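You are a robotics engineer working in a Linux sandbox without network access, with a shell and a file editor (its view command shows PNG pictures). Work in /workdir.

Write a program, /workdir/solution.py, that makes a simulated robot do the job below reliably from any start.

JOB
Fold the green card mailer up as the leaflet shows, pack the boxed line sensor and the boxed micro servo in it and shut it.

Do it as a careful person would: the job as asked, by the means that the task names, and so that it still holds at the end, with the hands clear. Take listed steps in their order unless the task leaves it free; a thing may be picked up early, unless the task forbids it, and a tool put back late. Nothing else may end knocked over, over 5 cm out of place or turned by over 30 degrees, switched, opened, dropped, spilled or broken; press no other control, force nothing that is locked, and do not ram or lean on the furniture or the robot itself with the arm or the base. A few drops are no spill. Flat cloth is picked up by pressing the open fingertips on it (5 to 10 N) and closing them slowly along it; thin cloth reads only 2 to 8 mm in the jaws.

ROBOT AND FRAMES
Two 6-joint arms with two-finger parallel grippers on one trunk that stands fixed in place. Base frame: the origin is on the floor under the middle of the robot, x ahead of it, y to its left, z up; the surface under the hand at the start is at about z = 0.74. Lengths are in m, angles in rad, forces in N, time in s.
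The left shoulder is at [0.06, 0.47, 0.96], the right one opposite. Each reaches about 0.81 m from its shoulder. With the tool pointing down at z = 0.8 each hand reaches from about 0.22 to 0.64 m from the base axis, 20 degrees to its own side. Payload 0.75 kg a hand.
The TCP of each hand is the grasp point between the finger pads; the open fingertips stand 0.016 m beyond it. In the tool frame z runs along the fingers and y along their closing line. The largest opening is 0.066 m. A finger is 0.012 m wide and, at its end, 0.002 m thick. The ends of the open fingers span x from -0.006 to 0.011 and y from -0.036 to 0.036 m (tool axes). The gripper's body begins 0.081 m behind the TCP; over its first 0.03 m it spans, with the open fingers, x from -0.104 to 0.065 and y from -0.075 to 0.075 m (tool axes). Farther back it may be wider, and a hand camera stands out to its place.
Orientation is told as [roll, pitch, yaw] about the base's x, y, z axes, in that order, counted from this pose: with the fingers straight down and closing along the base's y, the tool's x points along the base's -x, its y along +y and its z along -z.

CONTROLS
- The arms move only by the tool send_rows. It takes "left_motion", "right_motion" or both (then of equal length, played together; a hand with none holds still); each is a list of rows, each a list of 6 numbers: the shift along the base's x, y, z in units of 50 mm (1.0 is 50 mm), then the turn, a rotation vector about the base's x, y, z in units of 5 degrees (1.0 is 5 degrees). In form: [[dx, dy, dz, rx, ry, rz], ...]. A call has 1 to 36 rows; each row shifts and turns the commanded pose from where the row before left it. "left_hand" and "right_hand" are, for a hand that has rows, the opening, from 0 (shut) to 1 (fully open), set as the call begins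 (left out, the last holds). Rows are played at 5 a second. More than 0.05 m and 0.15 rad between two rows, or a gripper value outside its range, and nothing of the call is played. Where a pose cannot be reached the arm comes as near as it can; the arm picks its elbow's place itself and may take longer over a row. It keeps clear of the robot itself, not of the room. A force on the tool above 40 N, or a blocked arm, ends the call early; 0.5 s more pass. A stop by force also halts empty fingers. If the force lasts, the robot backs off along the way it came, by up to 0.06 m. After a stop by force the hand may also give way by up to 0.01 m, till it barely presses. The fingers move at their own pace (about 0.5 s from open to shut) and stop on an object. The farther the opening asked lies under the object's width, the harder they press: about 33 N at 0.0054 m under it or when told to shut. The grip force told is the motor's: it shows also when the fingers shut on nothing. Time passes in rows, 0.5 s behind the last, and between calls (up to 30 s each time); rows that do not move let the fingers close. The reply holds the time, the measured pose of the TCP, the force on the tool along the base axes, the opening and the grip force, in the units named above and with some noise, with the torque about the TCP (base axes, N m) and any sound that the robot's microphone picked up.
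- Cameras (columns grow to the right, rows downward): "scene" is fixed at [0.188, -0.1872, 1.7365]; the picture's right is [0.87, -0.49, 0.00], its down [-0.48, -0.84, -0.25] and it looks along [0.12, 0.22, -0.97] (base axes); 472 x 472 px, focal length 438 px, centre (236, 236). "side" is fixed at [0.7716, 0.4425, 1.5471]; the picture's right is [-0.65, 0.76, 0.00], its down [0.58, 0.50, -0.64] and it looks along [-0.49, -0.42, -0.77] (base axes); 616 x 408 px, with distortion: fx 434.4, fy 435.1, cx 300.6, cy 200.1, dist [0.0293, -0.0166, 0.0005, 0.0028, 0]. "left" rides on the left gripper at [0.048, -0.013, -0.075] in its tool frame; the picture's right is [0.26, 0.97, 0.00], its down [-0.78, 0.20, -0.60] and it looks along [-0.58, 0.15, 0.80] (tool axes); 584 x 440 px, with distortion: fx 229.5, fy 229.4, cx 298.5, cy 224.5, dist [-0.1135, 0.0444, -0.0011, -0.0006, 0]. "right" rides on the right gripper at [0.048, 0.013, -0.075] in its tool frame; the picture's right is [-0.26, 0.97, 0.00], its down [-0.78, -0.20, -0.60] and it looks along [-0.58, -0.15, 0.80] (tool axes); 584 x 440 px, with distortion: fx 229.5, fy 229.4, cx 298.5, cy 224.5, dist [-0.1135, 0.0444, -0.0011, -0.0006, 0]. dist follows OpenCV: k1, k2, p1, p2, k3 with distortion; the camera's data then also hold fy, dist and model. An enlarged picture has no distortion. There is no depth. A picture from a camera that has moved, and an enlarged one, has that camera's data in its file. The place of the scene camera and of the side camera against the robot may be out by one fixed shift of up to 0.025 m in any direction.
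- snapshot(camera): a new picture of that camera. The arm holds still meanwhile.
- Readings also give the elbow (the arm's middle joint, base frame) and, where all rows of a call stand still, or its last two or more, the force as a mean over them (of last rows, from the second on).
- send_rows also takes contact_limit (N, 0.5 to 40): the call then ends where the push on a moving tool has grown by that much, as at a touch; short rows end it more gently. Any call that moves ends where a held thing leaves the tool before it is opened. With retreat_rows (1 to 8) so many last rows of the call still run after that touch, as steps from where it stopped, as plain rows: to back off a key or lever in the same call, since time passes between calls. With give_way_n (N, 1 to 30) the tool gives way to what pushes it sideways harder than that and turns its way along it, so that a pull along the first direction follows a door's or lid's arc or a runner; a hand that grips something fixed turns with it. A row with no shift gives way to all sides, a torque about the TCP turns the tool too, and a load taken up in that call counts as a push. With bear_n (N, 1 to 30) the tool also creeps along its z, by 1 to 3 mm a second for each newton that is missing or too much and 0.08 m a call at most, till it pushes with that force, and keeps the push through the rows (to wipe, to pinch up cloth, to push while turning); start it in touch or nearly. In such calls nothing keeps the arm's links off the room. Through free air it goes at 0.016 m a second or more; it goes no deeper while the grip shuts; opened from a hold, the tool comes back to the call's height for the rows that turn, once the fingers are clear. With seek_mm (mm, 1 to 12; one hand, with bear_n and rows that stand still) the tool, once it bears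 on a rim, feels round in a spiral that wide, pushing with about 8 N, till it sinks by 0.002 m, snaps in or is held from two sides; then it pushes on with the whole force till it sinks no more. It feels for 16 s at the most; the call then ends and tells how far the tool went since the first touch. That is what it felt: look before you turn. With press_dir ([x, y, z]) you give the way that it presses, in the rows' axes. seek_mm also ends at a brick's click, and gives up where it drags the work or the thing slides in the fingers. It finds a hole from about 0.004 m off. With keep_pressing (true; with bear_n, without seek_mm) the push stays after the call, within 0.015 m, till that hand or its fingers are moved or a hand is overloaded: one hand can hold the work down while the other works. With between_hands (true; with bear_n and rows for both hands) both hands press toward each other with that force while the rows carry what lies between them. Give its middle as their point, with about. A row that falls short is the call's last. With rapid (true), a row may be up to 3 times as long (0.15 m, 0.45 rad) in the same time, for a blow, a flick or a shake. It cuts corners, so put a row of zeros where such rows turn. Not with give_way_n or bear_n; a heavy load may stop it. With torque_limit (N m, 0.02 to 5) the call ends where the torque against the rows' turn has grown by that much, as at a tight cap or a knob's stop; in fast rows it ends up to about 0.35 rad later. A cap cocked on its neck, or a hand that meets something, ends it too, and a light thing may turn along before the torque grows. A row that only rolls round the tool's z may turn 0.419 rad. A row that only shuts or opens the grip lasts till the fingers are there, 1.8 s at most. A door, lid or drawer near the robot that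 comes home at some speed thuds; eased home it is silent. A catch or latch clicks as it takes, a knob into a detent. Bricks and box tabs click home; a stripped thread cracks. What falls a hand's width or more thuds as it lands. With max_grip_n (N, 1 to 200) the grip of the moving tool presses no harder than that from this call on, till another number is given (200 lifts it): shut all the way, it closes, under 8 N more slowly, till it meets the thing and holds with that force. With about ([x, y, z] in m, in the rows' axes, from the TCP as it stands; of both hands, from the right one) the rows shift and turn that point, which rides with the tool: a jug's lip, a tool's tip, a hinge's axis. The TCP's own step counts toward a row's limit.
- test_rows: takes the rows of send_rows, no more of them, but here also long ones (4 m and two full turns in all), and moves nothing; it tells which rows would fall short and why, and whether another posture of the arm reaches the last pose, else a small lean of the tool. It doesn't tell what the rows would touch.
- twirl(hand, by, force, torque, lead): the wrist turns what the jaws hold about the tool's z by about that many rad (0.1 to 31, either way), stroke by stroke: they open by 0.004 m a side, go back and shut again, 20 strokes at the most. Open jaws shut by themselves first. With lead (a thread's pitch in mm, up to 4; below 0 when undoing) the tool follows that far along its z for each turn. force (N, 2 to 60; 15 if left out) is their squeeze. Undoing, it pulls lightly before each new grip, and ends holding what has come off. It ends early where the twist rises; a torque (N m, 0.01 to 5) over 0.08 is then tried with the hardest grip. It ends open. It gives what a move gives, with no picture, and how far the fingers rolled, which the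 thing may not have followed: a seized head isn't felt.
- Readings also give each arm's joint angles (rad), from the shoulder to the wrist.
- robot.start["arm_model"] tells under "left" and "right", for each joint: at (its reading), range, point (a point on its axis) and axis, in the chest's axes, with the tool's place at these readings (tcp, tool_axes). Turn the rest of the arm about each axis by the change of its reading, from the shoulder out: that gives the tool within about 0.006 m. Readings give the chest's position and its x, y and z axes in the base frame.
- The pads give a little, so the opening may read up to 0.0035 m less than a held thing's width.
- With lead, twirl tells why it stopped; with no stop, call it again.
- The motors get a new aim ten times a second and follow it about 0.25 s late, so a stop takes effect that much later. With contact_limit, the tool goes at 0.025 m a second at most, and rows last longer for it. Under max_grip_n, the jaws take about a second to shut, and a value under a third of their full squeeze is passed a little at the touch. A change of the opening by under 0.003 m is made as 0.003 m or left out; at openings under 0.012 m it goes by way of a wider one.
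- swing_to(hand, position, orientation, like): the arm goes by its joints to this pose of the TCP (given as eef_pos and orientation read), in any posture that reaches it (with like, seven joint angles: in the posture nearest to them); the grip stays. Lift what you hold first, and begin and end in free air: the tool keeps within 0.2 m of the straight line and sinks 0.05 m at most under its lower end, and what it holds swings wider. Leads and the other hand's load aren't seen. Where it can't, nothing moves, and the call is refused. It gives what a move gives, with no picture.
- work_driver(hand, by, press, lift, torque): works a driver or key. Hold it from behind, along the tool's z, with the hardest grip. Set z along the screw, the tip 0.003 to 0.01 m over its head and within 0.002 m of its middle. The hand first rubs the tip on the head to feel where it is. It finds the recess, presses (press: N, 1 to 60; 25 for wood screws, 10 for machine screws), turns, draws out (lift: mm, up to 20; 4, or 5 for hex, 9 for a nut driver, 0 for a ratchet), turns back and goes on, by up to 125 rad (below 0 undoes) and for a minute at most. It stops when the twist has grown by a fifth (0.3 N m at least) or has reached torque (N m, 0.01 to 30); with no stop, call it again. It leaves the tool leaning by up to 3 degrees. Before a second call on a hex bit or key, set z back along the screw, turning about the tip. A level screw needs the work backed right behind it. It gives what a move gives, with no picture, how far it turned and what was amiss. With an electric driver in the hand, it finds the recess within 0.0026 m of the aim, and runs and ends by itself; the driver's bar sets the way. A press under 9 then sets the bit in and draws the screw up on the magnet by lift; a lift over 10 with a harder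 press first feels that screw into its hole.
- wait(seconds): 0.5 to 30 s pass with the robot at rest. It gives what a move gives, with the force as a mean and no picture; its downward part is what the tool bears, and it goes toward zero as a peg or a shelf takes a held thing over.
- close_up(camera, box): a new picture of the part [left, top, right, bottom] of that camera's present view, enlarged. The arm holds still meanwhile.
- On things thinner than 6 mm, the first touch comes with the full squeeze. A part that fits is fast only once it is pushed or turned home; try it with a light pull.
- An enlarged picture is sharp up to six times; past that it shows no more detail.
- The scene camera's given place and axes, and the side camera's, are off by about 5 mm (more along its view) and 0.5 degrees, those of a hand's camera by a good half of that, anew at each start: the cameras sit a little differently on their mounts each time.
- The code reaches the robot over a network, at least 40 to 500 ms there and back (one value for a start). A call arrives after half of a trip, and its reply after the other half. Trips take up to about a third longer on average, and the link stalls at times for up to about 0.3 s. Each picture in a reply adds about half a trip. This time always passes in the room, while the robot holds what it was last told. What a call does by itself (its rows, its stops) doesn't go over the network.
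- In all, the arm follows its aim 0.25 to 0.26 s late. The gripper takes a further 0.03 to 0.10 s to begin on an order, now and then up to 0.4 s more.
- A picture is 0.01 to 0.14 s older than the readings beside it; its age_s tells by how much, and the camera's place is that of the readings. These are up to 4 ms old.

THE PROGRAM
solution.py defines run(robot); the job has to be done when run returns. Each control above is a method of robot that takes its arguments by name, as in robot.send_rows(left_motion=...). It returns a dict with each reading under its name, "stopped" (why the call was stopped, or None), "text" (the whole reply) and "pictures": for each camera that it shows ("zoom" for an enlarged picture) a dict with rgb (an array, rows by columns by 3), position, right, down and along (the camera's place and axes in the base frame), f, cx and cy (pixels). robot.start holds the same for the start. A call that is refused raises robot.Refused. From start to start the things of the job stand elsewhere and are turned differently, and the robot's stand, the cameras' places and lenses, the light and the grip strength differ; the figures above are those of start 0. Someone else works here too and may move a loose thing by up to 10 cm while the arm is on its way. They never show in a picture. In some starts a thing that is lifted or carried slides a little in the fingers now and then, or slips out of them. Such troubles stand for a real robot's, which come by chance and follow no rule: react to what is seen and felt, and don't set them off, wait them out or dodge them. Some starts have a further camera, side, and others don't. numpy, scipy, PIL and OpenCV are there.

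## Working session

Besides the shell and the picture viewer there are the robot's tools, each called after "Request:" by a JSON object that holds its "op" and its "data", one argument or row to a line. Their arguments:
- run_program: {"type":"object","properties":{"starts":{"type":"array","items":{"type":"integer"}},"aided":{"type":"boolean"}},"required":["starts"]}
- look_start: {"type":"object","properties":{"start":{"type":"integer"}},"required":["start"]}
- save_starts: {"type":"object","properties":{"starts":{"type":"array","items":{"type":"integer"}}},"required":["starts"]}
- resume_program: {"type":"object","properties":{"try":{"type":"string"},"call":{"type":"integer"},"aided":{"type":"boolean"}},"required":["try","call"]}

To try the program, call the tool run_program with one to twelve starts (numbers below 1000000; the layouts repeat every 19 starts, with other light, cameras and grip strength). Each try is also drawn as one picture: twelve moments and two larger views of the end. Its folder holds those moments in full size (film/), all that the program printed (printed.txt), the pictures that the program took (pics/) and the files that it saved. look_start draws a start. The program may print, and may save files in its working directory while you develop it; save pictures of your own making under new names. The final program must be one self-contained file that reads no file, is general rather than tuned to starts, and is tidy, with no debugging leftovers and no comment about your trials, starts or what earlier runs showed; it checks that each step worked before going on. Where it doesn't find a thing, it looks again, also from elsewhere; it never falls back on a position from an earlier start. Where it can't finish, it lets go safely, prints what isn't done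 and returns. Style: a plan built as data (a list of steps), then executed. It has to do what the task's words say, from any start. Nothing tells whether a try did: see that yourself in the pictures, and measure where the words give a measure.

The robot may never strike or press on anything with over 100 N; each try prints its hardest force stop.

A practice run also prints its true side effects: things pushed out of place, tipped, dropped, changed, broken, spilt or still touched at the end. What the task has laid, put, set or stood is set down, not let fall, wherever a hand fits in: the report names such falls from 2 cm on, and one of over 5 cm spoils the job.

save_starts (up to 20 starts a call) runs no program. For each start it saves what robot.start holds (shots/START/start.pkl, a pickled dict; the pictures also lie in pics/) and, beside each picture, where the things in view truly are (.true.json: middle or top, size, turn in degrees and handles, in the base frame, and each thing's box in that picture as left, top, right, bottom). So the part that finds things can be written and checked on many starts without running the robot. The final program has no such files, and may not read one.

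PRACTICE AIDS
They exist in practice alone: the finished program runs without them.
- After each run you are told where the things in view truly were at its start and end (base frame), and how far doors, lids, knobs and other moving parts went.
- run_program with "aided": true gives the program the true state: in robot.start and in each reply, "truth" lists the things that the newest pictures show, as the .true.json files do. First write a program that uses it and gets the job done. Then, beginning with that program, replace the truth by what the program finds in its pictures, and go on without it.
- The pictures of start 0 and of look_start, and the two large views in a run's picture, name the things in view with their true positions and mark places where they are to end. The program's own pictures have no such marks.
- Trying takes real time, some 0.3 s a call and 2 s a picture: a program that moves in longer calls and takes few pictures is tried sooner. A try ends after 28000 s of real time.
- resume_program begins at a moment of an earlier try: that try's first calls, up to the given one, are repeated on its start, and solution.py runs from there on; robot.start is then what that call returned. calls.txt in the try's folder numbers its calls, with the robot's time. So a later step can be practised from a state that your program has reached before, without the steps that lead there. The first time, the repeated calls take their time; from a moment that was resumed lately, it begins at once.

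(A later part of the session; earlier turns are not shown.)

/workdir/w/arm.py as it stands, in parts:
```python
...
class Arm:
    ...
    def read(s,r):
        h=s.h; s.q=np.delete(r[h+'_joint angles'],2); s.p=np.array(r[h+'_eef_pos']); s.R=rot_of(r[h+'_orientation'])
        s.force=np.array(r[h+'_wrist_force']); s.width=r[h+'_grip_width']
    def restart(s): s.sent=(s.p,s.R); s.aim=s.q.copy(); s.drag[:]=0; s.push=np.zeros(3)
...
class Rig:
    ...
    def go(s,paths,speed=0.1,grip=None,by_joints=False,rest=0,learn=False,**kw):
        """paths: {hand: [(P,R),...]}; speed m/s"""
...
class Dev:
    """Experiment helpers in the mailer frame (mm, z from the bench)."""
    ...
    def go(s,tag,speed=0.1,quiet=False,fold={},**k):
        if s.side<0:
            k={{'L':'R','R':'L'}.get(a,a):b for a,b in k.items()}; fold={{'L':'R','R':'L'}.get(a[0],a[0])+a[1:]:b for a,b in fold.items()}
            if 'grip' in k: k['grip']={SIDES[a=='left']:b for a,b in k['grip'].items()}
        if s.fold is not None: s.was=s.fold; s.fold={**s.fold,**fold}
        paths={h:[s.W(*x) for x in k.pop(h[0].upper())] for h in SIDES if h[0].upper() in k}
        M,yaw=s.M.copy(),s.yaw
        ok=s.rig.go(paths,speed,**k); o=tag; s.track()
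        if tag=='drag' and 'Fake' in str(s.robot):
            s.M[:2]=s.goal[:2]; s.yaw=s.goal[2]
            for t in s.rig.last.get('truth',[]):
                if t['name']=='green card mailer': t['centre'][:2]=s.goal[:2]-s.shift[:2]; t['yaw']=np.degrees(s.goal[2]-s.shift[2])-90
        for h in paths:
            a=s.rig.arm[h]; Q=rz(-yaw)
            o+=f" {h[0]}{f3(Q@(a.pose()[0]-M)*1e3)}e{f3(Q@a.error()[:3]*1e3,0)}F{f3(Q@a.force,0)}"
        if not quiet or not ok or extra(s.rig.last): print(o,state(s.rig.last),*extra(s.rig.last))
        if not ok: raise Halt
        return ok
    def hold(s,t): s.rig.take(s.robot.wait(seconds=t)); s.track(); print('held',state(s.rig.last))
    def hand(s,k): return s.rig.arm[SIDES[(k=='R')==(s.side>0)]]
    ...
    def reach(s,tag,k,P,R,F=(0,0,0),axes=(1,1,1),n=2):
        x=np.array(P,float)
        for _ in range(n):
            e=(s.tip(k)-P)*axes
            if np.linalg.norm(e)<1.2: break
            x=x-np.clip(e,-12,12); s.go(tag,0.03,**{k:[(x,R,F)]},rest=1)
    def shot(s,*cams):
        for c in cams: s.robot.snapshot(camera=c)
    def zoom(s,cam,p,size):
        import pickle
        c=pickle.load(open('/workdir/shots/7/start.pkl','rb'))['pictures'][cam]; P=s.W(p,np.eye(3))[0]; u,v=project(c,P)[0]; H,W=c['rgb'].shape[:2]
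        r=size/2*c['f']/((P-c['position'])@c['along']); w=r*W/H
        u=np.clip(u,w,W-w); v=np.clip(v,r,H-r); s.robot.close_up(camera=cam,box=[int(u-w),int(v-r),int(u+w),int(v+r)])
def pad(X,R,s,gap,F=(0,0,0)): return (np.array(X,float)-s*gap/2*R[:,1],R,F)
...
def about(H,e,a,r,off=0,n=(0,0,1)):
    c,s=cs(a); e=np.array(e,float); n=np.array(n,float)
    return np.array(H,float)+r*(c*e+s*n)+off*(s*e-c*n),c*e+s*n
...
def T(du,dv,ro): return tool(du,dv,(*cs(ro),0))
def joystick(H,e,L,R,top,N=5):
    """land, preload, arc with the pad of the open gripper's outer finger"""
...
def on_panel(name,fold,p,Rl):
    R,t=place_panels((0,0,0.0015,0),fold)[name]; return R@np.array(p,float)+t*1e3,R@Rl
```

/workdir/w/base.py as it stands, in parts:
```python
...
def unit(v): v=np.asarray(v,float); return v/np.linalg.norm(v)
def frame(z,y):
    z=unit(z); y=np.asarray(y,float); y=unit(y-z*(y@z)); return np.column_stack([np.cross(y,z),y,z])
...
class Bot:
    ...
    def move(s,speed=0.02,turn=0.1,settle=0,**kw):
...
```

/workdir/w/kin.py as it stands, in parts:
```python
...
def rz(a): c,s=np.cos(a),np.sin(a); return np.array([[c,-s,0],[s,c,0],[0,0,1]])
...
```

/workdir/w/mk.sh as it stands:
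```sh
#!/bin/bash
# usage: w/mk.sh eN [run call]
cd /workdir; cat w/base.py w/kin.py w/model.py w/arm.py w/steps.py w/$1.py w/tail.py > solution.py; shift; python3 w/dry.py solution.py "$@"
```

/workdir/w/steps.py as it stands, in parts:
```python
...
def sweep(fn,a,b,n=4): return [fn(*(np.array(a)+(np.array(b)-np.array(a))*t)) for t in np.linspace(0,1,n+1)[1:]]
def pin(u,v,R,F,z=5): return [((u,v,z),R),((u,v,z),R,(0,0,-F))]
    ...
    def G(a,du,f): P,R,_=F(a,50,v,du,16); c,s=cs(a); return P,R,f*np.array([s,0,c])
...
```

Request:
{"op": "resume_program", "data": {
  "try": "024_start7",
  "call": 28,
  "aided": true
}}

```text
start 7: the program ran to its end; ended at 119 s after 19 calls; force stops 1, the hardest at 40 N; side effects: post box front is still touched; post box right inner is still touched; picture: runs/028_start7/film.png
truly, at the start (base frame, m): green card mailer middle [0.355, 0.01, 0.741], turned -90.0 degrees; boxed line sensor middle [0.456, -0.285, 0.748], turned -122.0 degrees; green card mailer inside top [0.359, 0.01, 0.743], turned -90.0 degrees; boxed micro servo middle [0.414, 0.328, 0.748], turned -103.0 degrees; green card mailer left outer wall middle [0.355, 0.133, 0.741], turned to -0.0 degrees (shut 90.0, open 0.0); green card mailer left wall top middle [0.355, 0.166, 0.741], turned to 0.0 degrees (shut 90.0, open 0.0); green card mailer left front ear middle [0.273, 0.124, 0.741], turned to -0.0 degrees (shut 90.0, open 0.0); green card mailer left inner wall middle [0.355, 0.199, 0.741], turned to 0.0 degrees (shut 90.0, open 0.0); green card mailer left back ear middle [0.437, 0.124, 0.741], turned to 0.0 degrees (shut 90.0, open 0.0); green card mailer right wall top middle [0.355, -0.145, 0.741], turned to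 0.0 degrees (shut 90.0, open 0.0); green card mailer right outer wall middle [0.355, -0.113, 0.741], turned to -0.0 degrees (shut 90.0, open 0.0); green card mailer right inner wall middle [0.355, -0.178, 0.741], turned to 0.0 degrees (shut 90.0, open 0.0); green card mailer right front ear middle [0.273, -0.103, 0.741], turned to -0.0 degrees (shut 90.0, open 0.0); green card mailer front wall middle [0.272, 0.01, 0.741], turned to 0.0 degrees (shut 90.0, open 0.0); green card mailer right back ear middle [0.438, -0.103, 0.741], turned to 0.0 degrees (shut 90.0, open 0.0); green card mailer back wall middle [0.439, 0.01, 0.741], turned to -0.0 degrees (shut 90.0, open 0.0)
truly, at the end (base frame, m): green card mailer middle [0.404, -0.004, 0.741], turned -93.0 degrees; boxed line sensor middle [0.456, -0.285, 0.748], turned -122.0 degrees; green card mailer inside top [0.408, -0.004, 0.743], turned -93.0 degrees; boxed micro servo middle [0.414, 0.328, 0.748], turned -103.0 degrees; green card mailer right inner wall middle [0.393, -0.192, 0.741], turned to 0.2 degrees (shut 90.0, open 0.0); green card mailer right wall top middle [0.395, -0.16, 0.741], turned to -0.2 degrees (shut 90.0, open 0.0); green card mailer front wall middle [0.374, -0.002, 0.759], turned to 142.6 degrees (shut 90.0, open 0.0); green card mailer back wall middle [0.459, -0.007, 0.771], turned to 88.8 degrees (shut 90.0, open 0.0); green card mailer right outer wall middle [0.397, -0.127, 0.742], turned to 0.0 degrees (shut 90.0, open 0.0); green card mailer lid middle [0.46, -0.008, 0.853], turned to 0.5 degrees (shut 90.0, open 0.0); green card mailer right front ear middle [0.362, -0.115, 0.764], turned to -15.4 degrees (shut 90.0, open 0.0); green card mailer right back ear middle [0.465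, -0.118, 0.769], turned to -33.3 degrees (shut 90.0, open 0.0); green card mailer right lid wing middle [0.454, -0.111, 0.853], turned to 0.3 degrees (shut 90.0, open 0.0); green card mailer left lid wing middle [0.456, 0.094, 0.854], turned to 28.6 degrees (shut 90.0, open 0.0); green card mailer left front ear middle [0.375, 0.11, 0.764], turned to -15.4 degrees (shut 90.0, open 0.0); green card mailer tuck flap middle [0.461, -0.008, 0.931], turned to -0.2 degrees (shut 90.0, open 0.0)
truly, parts that move: green card mailer left outer wall turns from 90 (shut) to 0 (open) degrees: -0 at the start, -0.2 to 2.3 on the way, 0 at the end; green card mailer left wall top turns from 90 (shut) to 0 (open) degrees: 0 at the start, -0.2 to 0 on the way, -0.1 at the end; green card mailer left front ear turns from 90 (shut) to 0 (open) degrees: -0 at the start, -15.9 to 0.1 on the way, -15.4 at the end; green card mailer left inner wall turns from 90 (shut) to 0 (open) degrees: 0 at the start, 0 to 0.2 on the way, 0.1 at the end; green card mailer left back ear turns from 90 (shut) to 0 (open) degrees: 0 at the start, -62.1 to 0.1 on the way, -32.8 at the end; green card mailer right wall top turns from 90 (shut) to 0 (open) degrees: 0 at the start, -0.6 to 0 on the way, -0.2 at the end; green card mailer right outer wall turns from 90 (shut) to 0 (open) degrees: -0 at the start, -0.3 to 2.7 on the way, 0 at the end; green card mailer right inner wall turns from 90 (shut) to 0 (open) degrees: 0 at the start, 0 to 0.8 on the way, 0.2 at the end
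slide l[17.8 41.4 42.6]e[-2 -4 2]F[-2 2 5] M[327 4 741]-85/0 Lbackear=-2 Llidwing=28 Rbackear=-2 back=136 lid=1
p150 l[14.8 40.7 37.6]e[4 -4 7]F[8 2 14] M[327 4 741]-85/0 Lbackear=-8 Llidwing=28 Rbackear=-8 back=142 lid=1
fix l[12.1 40.9 34.4]e[5 -8 11]F[8 -1 16] M[327 4 741]-85/0 Lbackear=-20 Llidwing=28 Rbackear=-20 back=146 lid=1
fix l[10.2 41.2 33.3]e[5 -12 14]F[8 -6 15] M[326 4 741]-85/0 Lbackear=-25 Llidwing=28 Rbackear=-25 back=148 lid=1
fix l[9.4 41.7 32.2]e[4 -16 15]F[8 -10 13] M[325 4 741]-84/0 Lbackear=-30 Llidwing=28 Rbackear=-30 back=149 lid=1
held M[323 5 741]-84/0 Lbackear=-62 Llidwing=28 Rbackear=-63 back=158 lid=-3
ret l[93.1 158.1 98.4]e[4 -2 -2]F[3 -2 -3] M[321 5 742]-83/0 Lbackear=-33 Llidwing=28 Rbackear=-33 lid=1
drag l[99.3 165.4 5.9]e[2 -2 1]F[-7 2 11] r[53.2 -195.6 6.0]e[3 -2 1]F[-5 2 7] M[388 -4 742]-90/0 Lbackear=-33 Llidwing=29 Rbackear=-33
up l[1.4 169.8 79.6]e[1 -0 -0]F[1 -0 -2] r[2.6 -183.5 15.0]e[3 -2 1]F[2 2 -2] M[388 -3 741]-90/0 Lbackear=-33 Llidwing=29 Rbackear=-33
to l[-93.1 4.1 86.9]e[-3 -1 -0]F[-2 5 0] r[1.3 -183.7 5.8]e[1 -2 1]F[-3 -4 34] M[388 -2 742]-90/0 Llidwing=29 Rbackear=-33 back=91 front=25
down l[-92.8 -21.0 10.0]e[-2 4 -2]F[-2 4 2] M[388 -2 742]-90/0 Llidwing=29 Rbackear=-33 back=91 front=25
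f90 l[-32.3 -27.6 52.9]e[-2 -4 -2]F[-1 -7 -2] M[391 -2 742]-90/0 Llidwing=29 Rbackear=-33 Rinner=1 back=91 front=85
f145 l[12.0 -19.8 40.7]e[-0 3 5]F[-11 6 17] M[394 -3 741]-91/0 Lfrontear=-7 Llidwing=29 Rbackear=-33 Rfrontear=-7 back=89 front=142
STOPPED stopped in row 3 (right hand): the force on the tool passed its limit at 40 N (the readings are from after the stop); the commanded pose is now the measured one
fix l[18.6 -20.1 40.7]e[-0 -0 -0]F[2 -2 3] M[404 -4 741]-93/0 Lfrontear=-16 Llidwing=29 Rbackear=-33 Rfrontear=-16 back=89 front=143 stopped in row 3 (right hand): the force on the tool passed its limit at 40 N (the readings are from after the stop); the commanded pose is now the measured one
HALT
```

```bash
cd /workdir
cat >> w/steps.py <<'E'
def nudge(d):
    Rp=T(-14,0,270); Rf=T(-10,48,30); Rn=T(10,50,30)
    d.go('pin',0.1,R=[((-2,-35,14),Rp)]+pin(-2,-35,Rp,15),L=[((-50,170,50),Rf)],quiet=True)
    d.go('nf',0.12,L=[((-95,150,45),Rf),((-95,70,45),Rf),((-57,70,45),Rf)],rest=1,fold={'front':90})
    d.go('nb',0.15,L=[((-80,80,45),Rf),((-70,160,60),Rf),((105,170,85),T(0,50,30)),((108,95,85),Rn)],quiet=True)
    d.go('nb',0.06,L=[((57,95,85),Rn)],rest=1,fold={'back':88})
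    d.go('nb',0.15,L=[((85,100,85),Rn),((85,175,90),T(0,50,30))],quiet=True)
    d.go('away',0.15,L=[((0,190,90),T(0,30,0))],R=[((-2,-35,8),Rp),((-12,-35,85),Rp)])
def inner_grasp(o,s,du,N=0,r=34):
    P,R=on_panel('Linner',{'Louter':o,'Ltop':s/2,'Linner':s/2},(0,159.15+r,0),rz(np.radians(-du))@frame(-V,Z)); return P,R,N*unit(P-on_panel('Linner',{'Louter':o,'Ltop':s/2,'Linner':s/2},(0,159.15,0),R)[0])
def side_up(d):
    Rp=T(-14,-20,270); Rl=T(0,14,270); H=(0,156,1.5); N=11; G=inner_grasp
    land,load,arc=joystick(H,V,60.9,Rl,50,N)
    for a,n in((62,7),(75,3)):
        P,r=about(H,V,a,60.9-(11-n),1.2); arc.append(pad(P,T(-(11-n),14,270),-1,66.6,-n*r))
    d.go('to',0.2,L=[((-10,190,130),T(-5,10,270)),(land[0][0]+[0,0,50],Rl)],R=[((-20,-150,120),T(-10,-10,270)),((-14,-40,85),Rp)],by_joints=True,grip={'right':0,'left':1},quiet=True)
    d.go('to',0.1,L=[(land[0][0]+[0,0,8],Rl)],R=[((0,-35,18),Rp)],learn=True,rest=1,quiet=True)
    d.go('near',L=land[:1],R=[((0,-35,10),Rp)],learn=True,rest=1,quiet=True)
    d.zoom('side',(0,150*d.side,20),0.14)
    d.go('land',0.03,L=land[1:],R=pin(0,-35,Rp,22),rest=1,quiet=True)
    d.go('load',0.02,L=load,R=[((0,-35,5),Rp,(0,N/2,-22))],rest=1)
    d.go('arc',0.04,L=arc,R=[((0,-35,5),Rp,(0,N/2,-22))]*5+[((0,-35,5),Rp,(0,0,-18))],rest=1,fold={'Ltop':37,'Linner':37})
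    d.go('over',0.08,L=[G(0,86,-12)],rest=1)
    d.go('pinch',L=[G(0,86,-12)],grip={'left':0},rest=3,fold={'Ltop':43,'Linner':43}); print(d.hand('L').width)
    d.go('o45',0.08,L=sweep(G,(0,86,-12,0),(15,75,-12,3),1)+sweep(G,(15,75,-12,3),(45,50,-12,3),3),fold={'Louter':45,'Ltop':25,'Linner':25},rest=1)
    d.go('o90',0.08,L=sweep(G,(45,50,-12,3),(90,20,-12,3)),fold={'Louter':90,'Ltop':10,'Linner':10},rest=2)
    d.go('back',0.12,L=sweep(G,(90,20,-12,3),(55,30,-12,0)),fold={'Louter':50,'Ltop':15,'Linner':15},quiet=True)
    P,R,_=G(55,30,-12)
    d.go('rel',0.12,L=[(P,R),(P+[0,10,50],R)],grip={'left':52/66.6},rest=1)
def side_roll(d):
    K=lambda v,z,dv,g=52:pad((-3,v,z),T(-14,dv,270),1,g)
    d.go('to',0.15,L=[K(175,135,22),K(178,90,22)],rest=1,learn=True)
    d.go('c1',0.07,L=[K(143,90,22),K(108,96,20),K(77,90,16)],rest=1,fold={'Louter':76,'Ltop':31,'Linner':31})
    d.go('c2',0.05,L=[K(58,80,14),K(48,66,10)],rest=1,fold={'Louter':90,'Ltop':43,'Linner':43})
    d.go('c3',0.05,L=[K(46,48,4),K(45,28,0)],rest=1,fold={'Louter':90,'Ltop':65,'Linner':65})
    d.zoom('side',(0,80*d.side,30),0.12); d.fold=None
    for g in(40,28,17,0):
        c=max(g,9.9)/2; d.go(f'sq{g}',0.05,L=[((-3,96-c-(1 if g==0 else 0),26),T(-14,0,270))],grip={'left':g/66.6},rest=2); print(d.hand('L').width)
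    d.hold(2)
    d.go('open',0.05,L=[((-3,90,26),T(-14,0,270))],grip={'left':0.45},rest=2)
    d.go('up',0.1,L=[((-15,90,90),T(-14,0,270))],rest=1)
E
cat > w/e18.py <<'E'
def main(robot):
    d=Dev(robot,run='027_start7'); d.fold={'front':71,'back':71,'lid':5,'Lwing':28,'Lfear':83,'Lbear':78,'Rfear':83,'Rbear':61}
    d.hand('R').bias[:]=0
    d.side=-1; nudge(d); d.fold.update(front=83,back=81); d.side=1; side_up(d); side_roll(d); d.shot('left','side')
E
tail -1 runs/027_start7/calls.txt; V=-v w/mk.sh e18 027_start7 88
```

```text
88 232.8 s snapshot
sim time 289from 232.2
pin n=10 lfinger-Lfear=1 l[1.04 0.81 1.36 -0.36 0.83 -1.85] r[0.53 0.44 2.27 1.70 0.67 -2.28]
nf n=8 lfinger-Lfear=1 r[0.79 0.54 2.07 1.83 0.53 -2.16]
nb n=12 lfinger-Lfear=1 r[0.47 0.85 1.24 0.96 1.07 -1.36]
nb n=6 lfinger-Lfear=1 r[0.51 0.71 1.52 1.05 0.97 -1.48]
nb n=4 lfinger-Lfear=1 rfinger-Rwing=-6 r[0.34 0.63 1.65 1.07 0.96 -1.66]
away n=8 lfinger-Lfear=1 l[1.06 0.66 1.36 -0.33 0.98 -1.89] r[0.52 0.37 1.93 0.68 0.74 -1.62]
to n=17  l[0.65 0.37 1.95 0.23 0.66 -2.64] r[0.96 0.53 1.63 -0.00 0.57 -2.30]
to n=5  l[0.65 0.47 1.97 0.28 0.55 -2.70] r[0.94 0.70 1.59 0.03 0.45 -2.35]
near n=2  l[0.65 0.49 1.97 0.29 0.53 -2.71] r[0.94 0.72 1.59 0.03 0.43 -2.35]
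land n=10  l[0.65 0.51 1.97 0.30 0.51 -2.73] r[0.94 0.73 1.59 0.03 0.42 -2.35]
load n=5  l[0.65 0.52 1.96 0.30 0.51 -2.72] r[0.94 0.73 1.59 0.03 0.42 -2.35]
arc n=12  l[0.79 0.42 1.91 0.05 0.52 -2.39] r[0.94 0.73 1.59 0.03 0.42 -2.35]
over n=3  l[0.85 0.46 1.91 -0.28 0.56 -2.05]
pinch n=4 lfinger-Linner=-3 l[0.85 0.46 1.91 -0.28 0.56 -2.05]
o45 n=5 lfinger-Linner=3 l[0.93 0.49 1.67 -0.35 0.91 -1.99]
o90 n=6 lfinger-Linner=3 l[1.05 0.76 1.15 -0.43 1.41 -1.97]
back n=4 lfinger-Linner=-0 l[0.88 0.40 1.80 -0.24 0.72 -2.07]
rel n=4  l[0.87 0.29 1.78 -0.21 0.84 -2.11]
to n=6 lim=0.08 l[0.64 0.22 2.21 0.41 0.30 -2.90]
c1 n=9  l[0.88 0.40 1.86 -0.10 0.48 -2.19]
c2 n=5  l[0.96 0.53 1.69 -0.24 0.61 -2.01]
c3 n=5 hands=14.00 l[1.01 0.68 1.54 -0.36 0.78 -1.87]
sq40 n=3 hands=17.73 l[1.00 0.67 1.56 -0.37 0.76 -1.87]
sq28 n=3  l[0.99 0.66 1.59 -0.37 0.75 -1.88]
sq17 n=3  l[0.99 0.65 1.61 -0.37 0.73 -1.88]
sq0 n=3  l[0.99 0.64 1.62 -0.37 0.73 -1.88]
open n=3  l[0.99 0.64 1.62 -0.37 0.73 -1.88]
up n=5  l[1.01 0.50 1.62 -0.34 0.87 -1.91]
```

```bash
cd /workdir; sed -i 's/(0,-35,/(0,-40,/g; s/pin(0,-35,Rp,22)/pin(0,-40,Rp,22)/; s/K(175,135,22),K(178,90,22)/K(172,135,18),K(175,90,19)/' w/steps.py; w/mk.sh e18 027_start7 88 2>&1 | tail -n +7
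```

```text
away n=8 lfinger-Lfear=1 l[1.06 0.66 1.36 -0.33 0.98 -1.89] r[0.52 0.37 1.93 0.68 0.74 -1.62]
land n=10 rfinger-Rfear=0 l[0.65 0.51 1.97 0.30 0.51 -2.73] r[0.94 0.72 1.61 0.04 0.41 -2.37]
load n=5 rfinger-Rfear=0 l[0.65 0.52 1.96 0.30 0.51 -2.72] r[0.94 0.72 1.61 0.04 0.41 -2.37]
arc n=12 rfinger-Rfear=0 l[0.79 0.42 1.91 0.05 0.52 -2.39] r[0.94 0.72 1.61 0.04 0.41 -2.37]
over n=3 rfinger-Rfear=0 l[0.85 0.46 1.91 -0.28 0.56 -2.05]
pinch n=4 lfinger-Linner=-3 rfinger-Rfear=0 l[0.85 0.46 1.91 -0.28 0.56 -2.05]
o45 n=5 lfinger-Linner=3 rfinger-Rfear=0 l[0.93 0.49 1.67 -0.35 0.91 -1.99]
o90 n=6 lfinger-Linner=3 rfinger-Rfear=0 l[1.05 0.76 1.15 -0.43 1.41 -1.97]
back n=4 lfinger-Linner=-0 rfinger-Rfear=0 l[0.88 0.40 1.80 -0.24 0.72 -2.07]
rel n=4 rfinger-Rfear=0 l[0.87 0.29 1.78 -0.21 0.84 -2.11]
to n=5 rfinger-Rfear=0 l[0.67 0.22 2.18 0.21 0.33 -2.68]
c1 n=9 rfinger-Rfear=0 l[0.88 0.40 1.86 -0.10 0.48 -2.19]
c2 n=5 rfinger-Rfear=0 l[0.96 0.53 1.69 -0.24 0.61 -2.01]
c3 n=5 hands=18.43 rfinger-Rfear=0 l[1.01 0.68 1.54 -0.36 0.78 -1.87]
sim time 289
```

Request:
{"op": "resume_program", "data": {
  "try": "027_start7",
  "call": 88,
  "aided": true
}}

```text
start 7: the program ran to its end; ended at 283 s after 25 calls; force stops 0; side effects: post box is still touched; post box left side is still touched; post box left inner is still touched; picture: runs/029_start7/film.png
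truly, at the start (base frame, m): green card mailer middle [0.355, 0.01, 0.741], turned -90.0 degrees; boxed line sensor middle [0.456, -0.285, 0.748], turned -122.0 degrees; green card mailer inside top [0.359, 0.01, 0.743], turned -90.0 degrees; boxed micro servo middle [0.414, 0.328, 0.748], turned -103.0 degrees; green card mailer left outer wall middle [0.355, 0.133, 0.741], turned to -0.0 degrees (shut 90.0, open 0.0); green card mailer left wall top middle [0.355, 0.166, 0.741], turned to 0.0 degrees (shut 90.0, open 0.0); green card mailer left front ear middle [0.273, 0.124, 0.741], turned to -0.0 degrees (shut 90.0, open 0.0); green card mailer left inner wall middle [0.355, 0.199, 0.741], turned to 0.0 degrees (shut 90.0, open 0.0); green card mailer left back ear middle [0.437, 0.124, 0.741], turned to 0.0 degrees (shut 90.0, open 0.0); green card mailer right wall top middle [0.355, -0.145, 0.741], turned to 0.0 degrees (shut 90.0, open 0.0); green card mailer right outer wall middle [0.355, -0.113, 0.741], turned to -0.0 degrees (shut 90.0, open 0.0); green card mailer right inner wall middle [0.355, -0.178, 0.741], turned to 0.0 degrees (shut 90.0, open 0.0); green card mailer right front ear middle [0.273, -0.103, 0.741], turned to -0.0 degrees (shut 90.0, open 0.0); green card mailer front wall middle [0.272, 0.01, 0.741], turned to 0.0 degrees (shut 90.0, open 0.0); green card mailer right back ear middle [0.438, -0.103, 0.741], turned to 0.0 degrees (shut 90.0, open 0.0); green card mailer back wall middle [0.439, 0.01, 0.741], turned to -0.0 degrees (shut 90.0, open 0.0)
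truly, at the end (base frame, m): green card mailer middle [0.382, -0.007, 0.741], turned -89.0 degrees; boxed line sensor middle [0.456, -0.285, 0.748], turned -122.0 degrees; green card mailer inside top [0.386, -0.007, 0.743], turned -89.0 degrees; boxed micro servo middle [0.414, 0.328, 0.748], turned -103.0 degrees; green card mailer left inner wall middle [0.38, 0.064, 0.786], turned to 120.3 degrees (shut 90.0, open 0.0); green card mailer left outer wall middle [0.38, 0.086, 0.771], turned to 89.9 degrees (shut 90.0, open 0.0); green card mailer left wall top middle [0.38, 0.085, 0.804], turned to 15.5 degrees (shut 90.0, open 0.0); green card mailer left front ear middle [0.345, 0.082, 0.773], turned to 89.5 degrees (shut 90.0, open 0.0); green card mailer left back ear middle [0.421, 0.084, 0.776], turned to 89.5 degrees (shut 90.0, open 0.0); green card mailer right front ear middle [0.349, -0.101, 0.773], turned to 82.3 degrees (shut 90.0, open 0.0); green card mailer front wall middle [0.323, -0.008, 0.77], turned to 80.8 degrees (shut 90.0, open 0.0); green card mailer right back ear middle [0.429, -0.107, 0.775], turned to 60.9 degrees (shut 90.0, open 0.0); green card mailer right outer wall middle [0.385, -0.13, 0.742], turned to 0.1 degrees (shut 90.0, open 0.0); green card mailer back wall middle [0.446, -0.005, 0.769], turned to 69.7 degrees (shut 90.0, open 0.0); green card mailer left lid wing middle [0.453, 0.09, 0.852], turned to 51.8 degrees (shut 90.0, open 0.0); green card mailer right wall top middle [0.386, -0.163, 0.742], turned to -0.5 degrees (shut 90.0, open 0.0)
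truly, parts that move: green card mailer left outer wall turns from 90 (shut) to 0 (open) degrees: -0 at the start, -0 to 91.2 on the way, 89.9 at the end; green card mailer left wall top turns from 90 (shut) to 0 (open) degrees: 0 at the start, -0.8 to 15.6 on the way, 15.5 at the end; green card mailer left front ear turns from 90 (shut) to 0 (open) degrees: -0 at the start, -0.7 to 159.3 on the way, 89.5 at the end; green card mailer left inner wall turns from 90 (shut) to 0 (open) degrees: 0 at the start, -0.6 to 120.3 on the way, 120.3 at the end; green card mailer left back ear turns from 90 (shut) to 0 (open) degrees: 0 at the start, -0.5 to 138 on the way, 89.5 at the end; green card mailer right wall top turns from 90 (shut) to 0 (open) degrees: 0 at the start, -0.8 to 0 on the way, -0.5 at the end; green card mailer right outer wall turns from 90 (shut) to 0 (open) degrees: -0 at the start, -0.1 to 0.9 on the way, 0.1 at the end; green card mailer right inner wall turns from 90 (shut) to 0 (open) degrees: 0 at the start, 0 to 0.9 on the way, 0.6 at the end
r=83 Rlidwing=6 Rtop=-1 back=93 front=83 lid=6
away l[-10.3 33.1 81.3]e[2 -2 -4]F[0 0 -1] r[0.0 -190.0 89.9]e[0 -0 -0]F[3 0 -2] M[389 8 741]-88/0 Lbackear=78 Lfrontear=83 Llidwing=28 Rbackear=61 Rlidwing=1 Rtop=-1 back=84 front=83 lid=6
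load l[-3.2 179.1 8.5]e[-3 -6 0]F[-2 17 12] r[-3.3 -43.3 4.1]e[-3 -3 -1]F[5 -1 16] M[385 3 741]-88/0 Lbackear=78 Lfrontear=83 Louter=1 Rbackear=61 Rfrontear=82 back=83 front=83 lid=5
arc l[-2.6 140.7 59.8]e[-1 2 -0]F[2 0 -0] r[-5.0 -46.8 4.4]e[-5 -7 -1]F[1 2 13] M[382 -6 741]-88/0 Lbackear=78 Lfrontear=83 Linner=46 Llidwing=28 Louter=7 Ltop=11 Rbackear=61 Rfrontear=82 back=82 front=83
over l[-0.5 163.2 37.8]e[-1 4 -2]F[-2 3 1] M[382 -6 741]-88/0 Lbackear=78 Lfrontear=83 Linner=35 Llidwing=28 Louter=5 Ltop=7 Rbackear=61 Rfrontear=82 back=82 front=83
pinch l[0.1 161.1 39.4]e[0 1 -1]F[-1 4 3] M[382 -6 741]-88/0 Lbackear=78 Lfrontear=83 Linner=73 Llidwing=28 Ltop=11 Rbackear=61 Rfrontear=82 back=82 front=83
0.002
o45 l[-0.4 135.1 83.4]e[-0 1 -0]F[-3 6 1] M[382 -6 741]-88/0 Lbackear=78 Lfrontear=83 Linner=46 Llidwing=28 Louter=44 Ltop=5 Rbackear=61 Rfrontear=82 back=82 front=83
o90 l[-0.7 79.4 100.8]e[-1 -1 2]F[-4 10 -1] M[382 -7 741]-88/0 Lbackear=89 Lfrontear=89 Linner=22 Llidwing=103 Louter=89 Ltop=-1 Rbackear=61 Rfrontear=82 back=68 front=82
rel l[-0.7 140.9 138.5]e[-1 -2 -2]F[-1 -1 -3] M[382 -7 741]-88/0 Lbackear=78 Lfrontear=83 Linner=31 Llidwing=52 Louter=43 Rbackear=61 Rfrontear=82 back=70 front=82
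to l[-3.1 197.4 84.5]e[-2 -2 3]F[0 -1 2] M[382 -7 741]-88/0 Lbackear=78 Lfrontear=83 Linner=31 Llidwing=52 Louter=43 Rbackear=61 Rfrontear=82 back=70 front=82
c1 l[0.2 103.3 79.7]e[2 1 -4]F[-2 4 1] M[382 -7 741]-88/0 Lbackear=87 Lfrontear=88 Linner=54 Llidwing=52 Louter=83 Ltop=6 Rbackear=61 Rfrontear=82 back=70 front=81
c2 l[0.8 75.5 59.7]e[3 2 -2]F[-2 5 2] M[382 -7 741]-88/0 Lbackear=93 Lfrontear=95 Linner=84 Llidwing=52 Louter=91 Ltop=12 Rbackear=61 Rfrontear=82 back=70 front=81
c3 l[-0.8 73.4 31.5]e[2 2 4]F[-6 14 10] M[382 -7 741]-88/0 Lbackear=89 Lfrontear=89 Linner=120 Llidwing=52 Louter=89 Ltop=10 Rbackear=61 Rfrontear=82 back=70 front=81
STOPPED stopped in row 3 (left hand): the held thing left the tool; the commanded pose is now the measured one
sq40 l[-0.0 74.1 31.6]e[-0 -1 0]F[-2 1 2] M[382 -7 741]-89/0 Lbackear=90 Lfrontear=90 Linner=120 Llidwing=52 Louter=90 Ltop=16 Rbackear=61 Rfrontear=82 back=70 front=81 stopped in row 3 (left hand): the held thing left the tool; the commanded pose is now the measured one
HALT
```

```bash
cd /workdir
python3 - <<'E'
s=open('w/arm.py').read()
s=s.replace("ok=s.rig.go(paths,speed,**k); o=tag","ok=s.rig.go(paths,speed,**k)\n        if not ok and 'held thing' in str(s.rig.last['stopped']): ok=s.rig.go({h:p[-1:] for h,p in paths.items()},speed,**k)\n        o=tag")
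open('w/arm.py','w').write(s)
E
cat > w/e19.py <<'E'
def main(robot):
    d=Dev(robot,run='029_start7'); d.fold=None; d.hand('L').restart()
    for g in(28,17,0):
        c=max(g,9.9)/2; d.go(f'sq{g}',0.05,L=[((-3,96-c-(1 if g==0 else 0),28),T(-14,0,270))],grip={'left':g/66.6},rest=2); print(d.hand('L').width)
    d.hold(2); d.zoom('side',(0,80,30),0.12); d.shot('right')
    d.go('open',0.05,L=[((-3,90,28),T(-14,0,270))],grip={'left':0.45},rest=2)
    d.go('up',0.1,L=[((-15,90,90),T(-14,0,270))],rest=1); d.shot('right','left')
E
tail -1 runs/029_start7/calls.txt;  w/mk.sh e19 029_start7 $(tail -1 runs/029_start7/calls.txt | cut -d' ' -f1)
```

```text
113 283.1 s send_rows
sim time 293from 283.1
sq28 n=3 hands=18.44 l[1.02 0.68 1.55 -0.36 0.77 -1.88]
```

```bash
cd /workdir; ls w; wc -l w/*.py
```

```text
D.pkl
arm.py
base.py
blank.png
cal.py
cal0.pkl
cal7.pkl
dry.py
e1.py
e10.py
e11.py
e12.py
e13.py
e14.py
e15.py
e16.py
e17.py
e18.py
e19.py
e2.py
e3.py
e4.py
e5.py
e6.py
e7.py
e8.py
e9.py
kin.py
leaf.png
lg.py
m.png
m1.png
m2.png
mk.sh
model.py
mont.py
p1.py
plan.py
q.py
rect.png
steps.py
t.py
t2.py
t3.py
t4.py
tail.py
vis.py
  151 w/arm.py
   77 w/base.py
   55 w/cal.py
   73 w/dry.py
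   14 w/e1.py
   16 w/e10.py
   19 w/e11.py
   18 w/e12.py
    4 w/e13.py
    4 w/e14.py
    3 w/e15.py
    5 w/e16.py
    5 w/e17.py
    4 w/e18.py
    7 w/e19.py
   18 w/e2.py
   11 w/e3.py
   16 w/e4.py
   25 w/e5.py
   10 w/e6.py
   31 w/e7.py
   21 w/e8.py
   24 w/e9.py
   30 w/kin.py
    8 w/lg.py
   51 w/model.py
   10 w/mont.py
    8 w/p1.py
   52 w/plan.py
    3 w/q.py
  151 w/steps.py
   22 w/t.py
   13 w/t2.py
   25 w/t3.py
    7 w/t4.py
    3 w/tail.py
   54 w/vis.py
 1048 total
```

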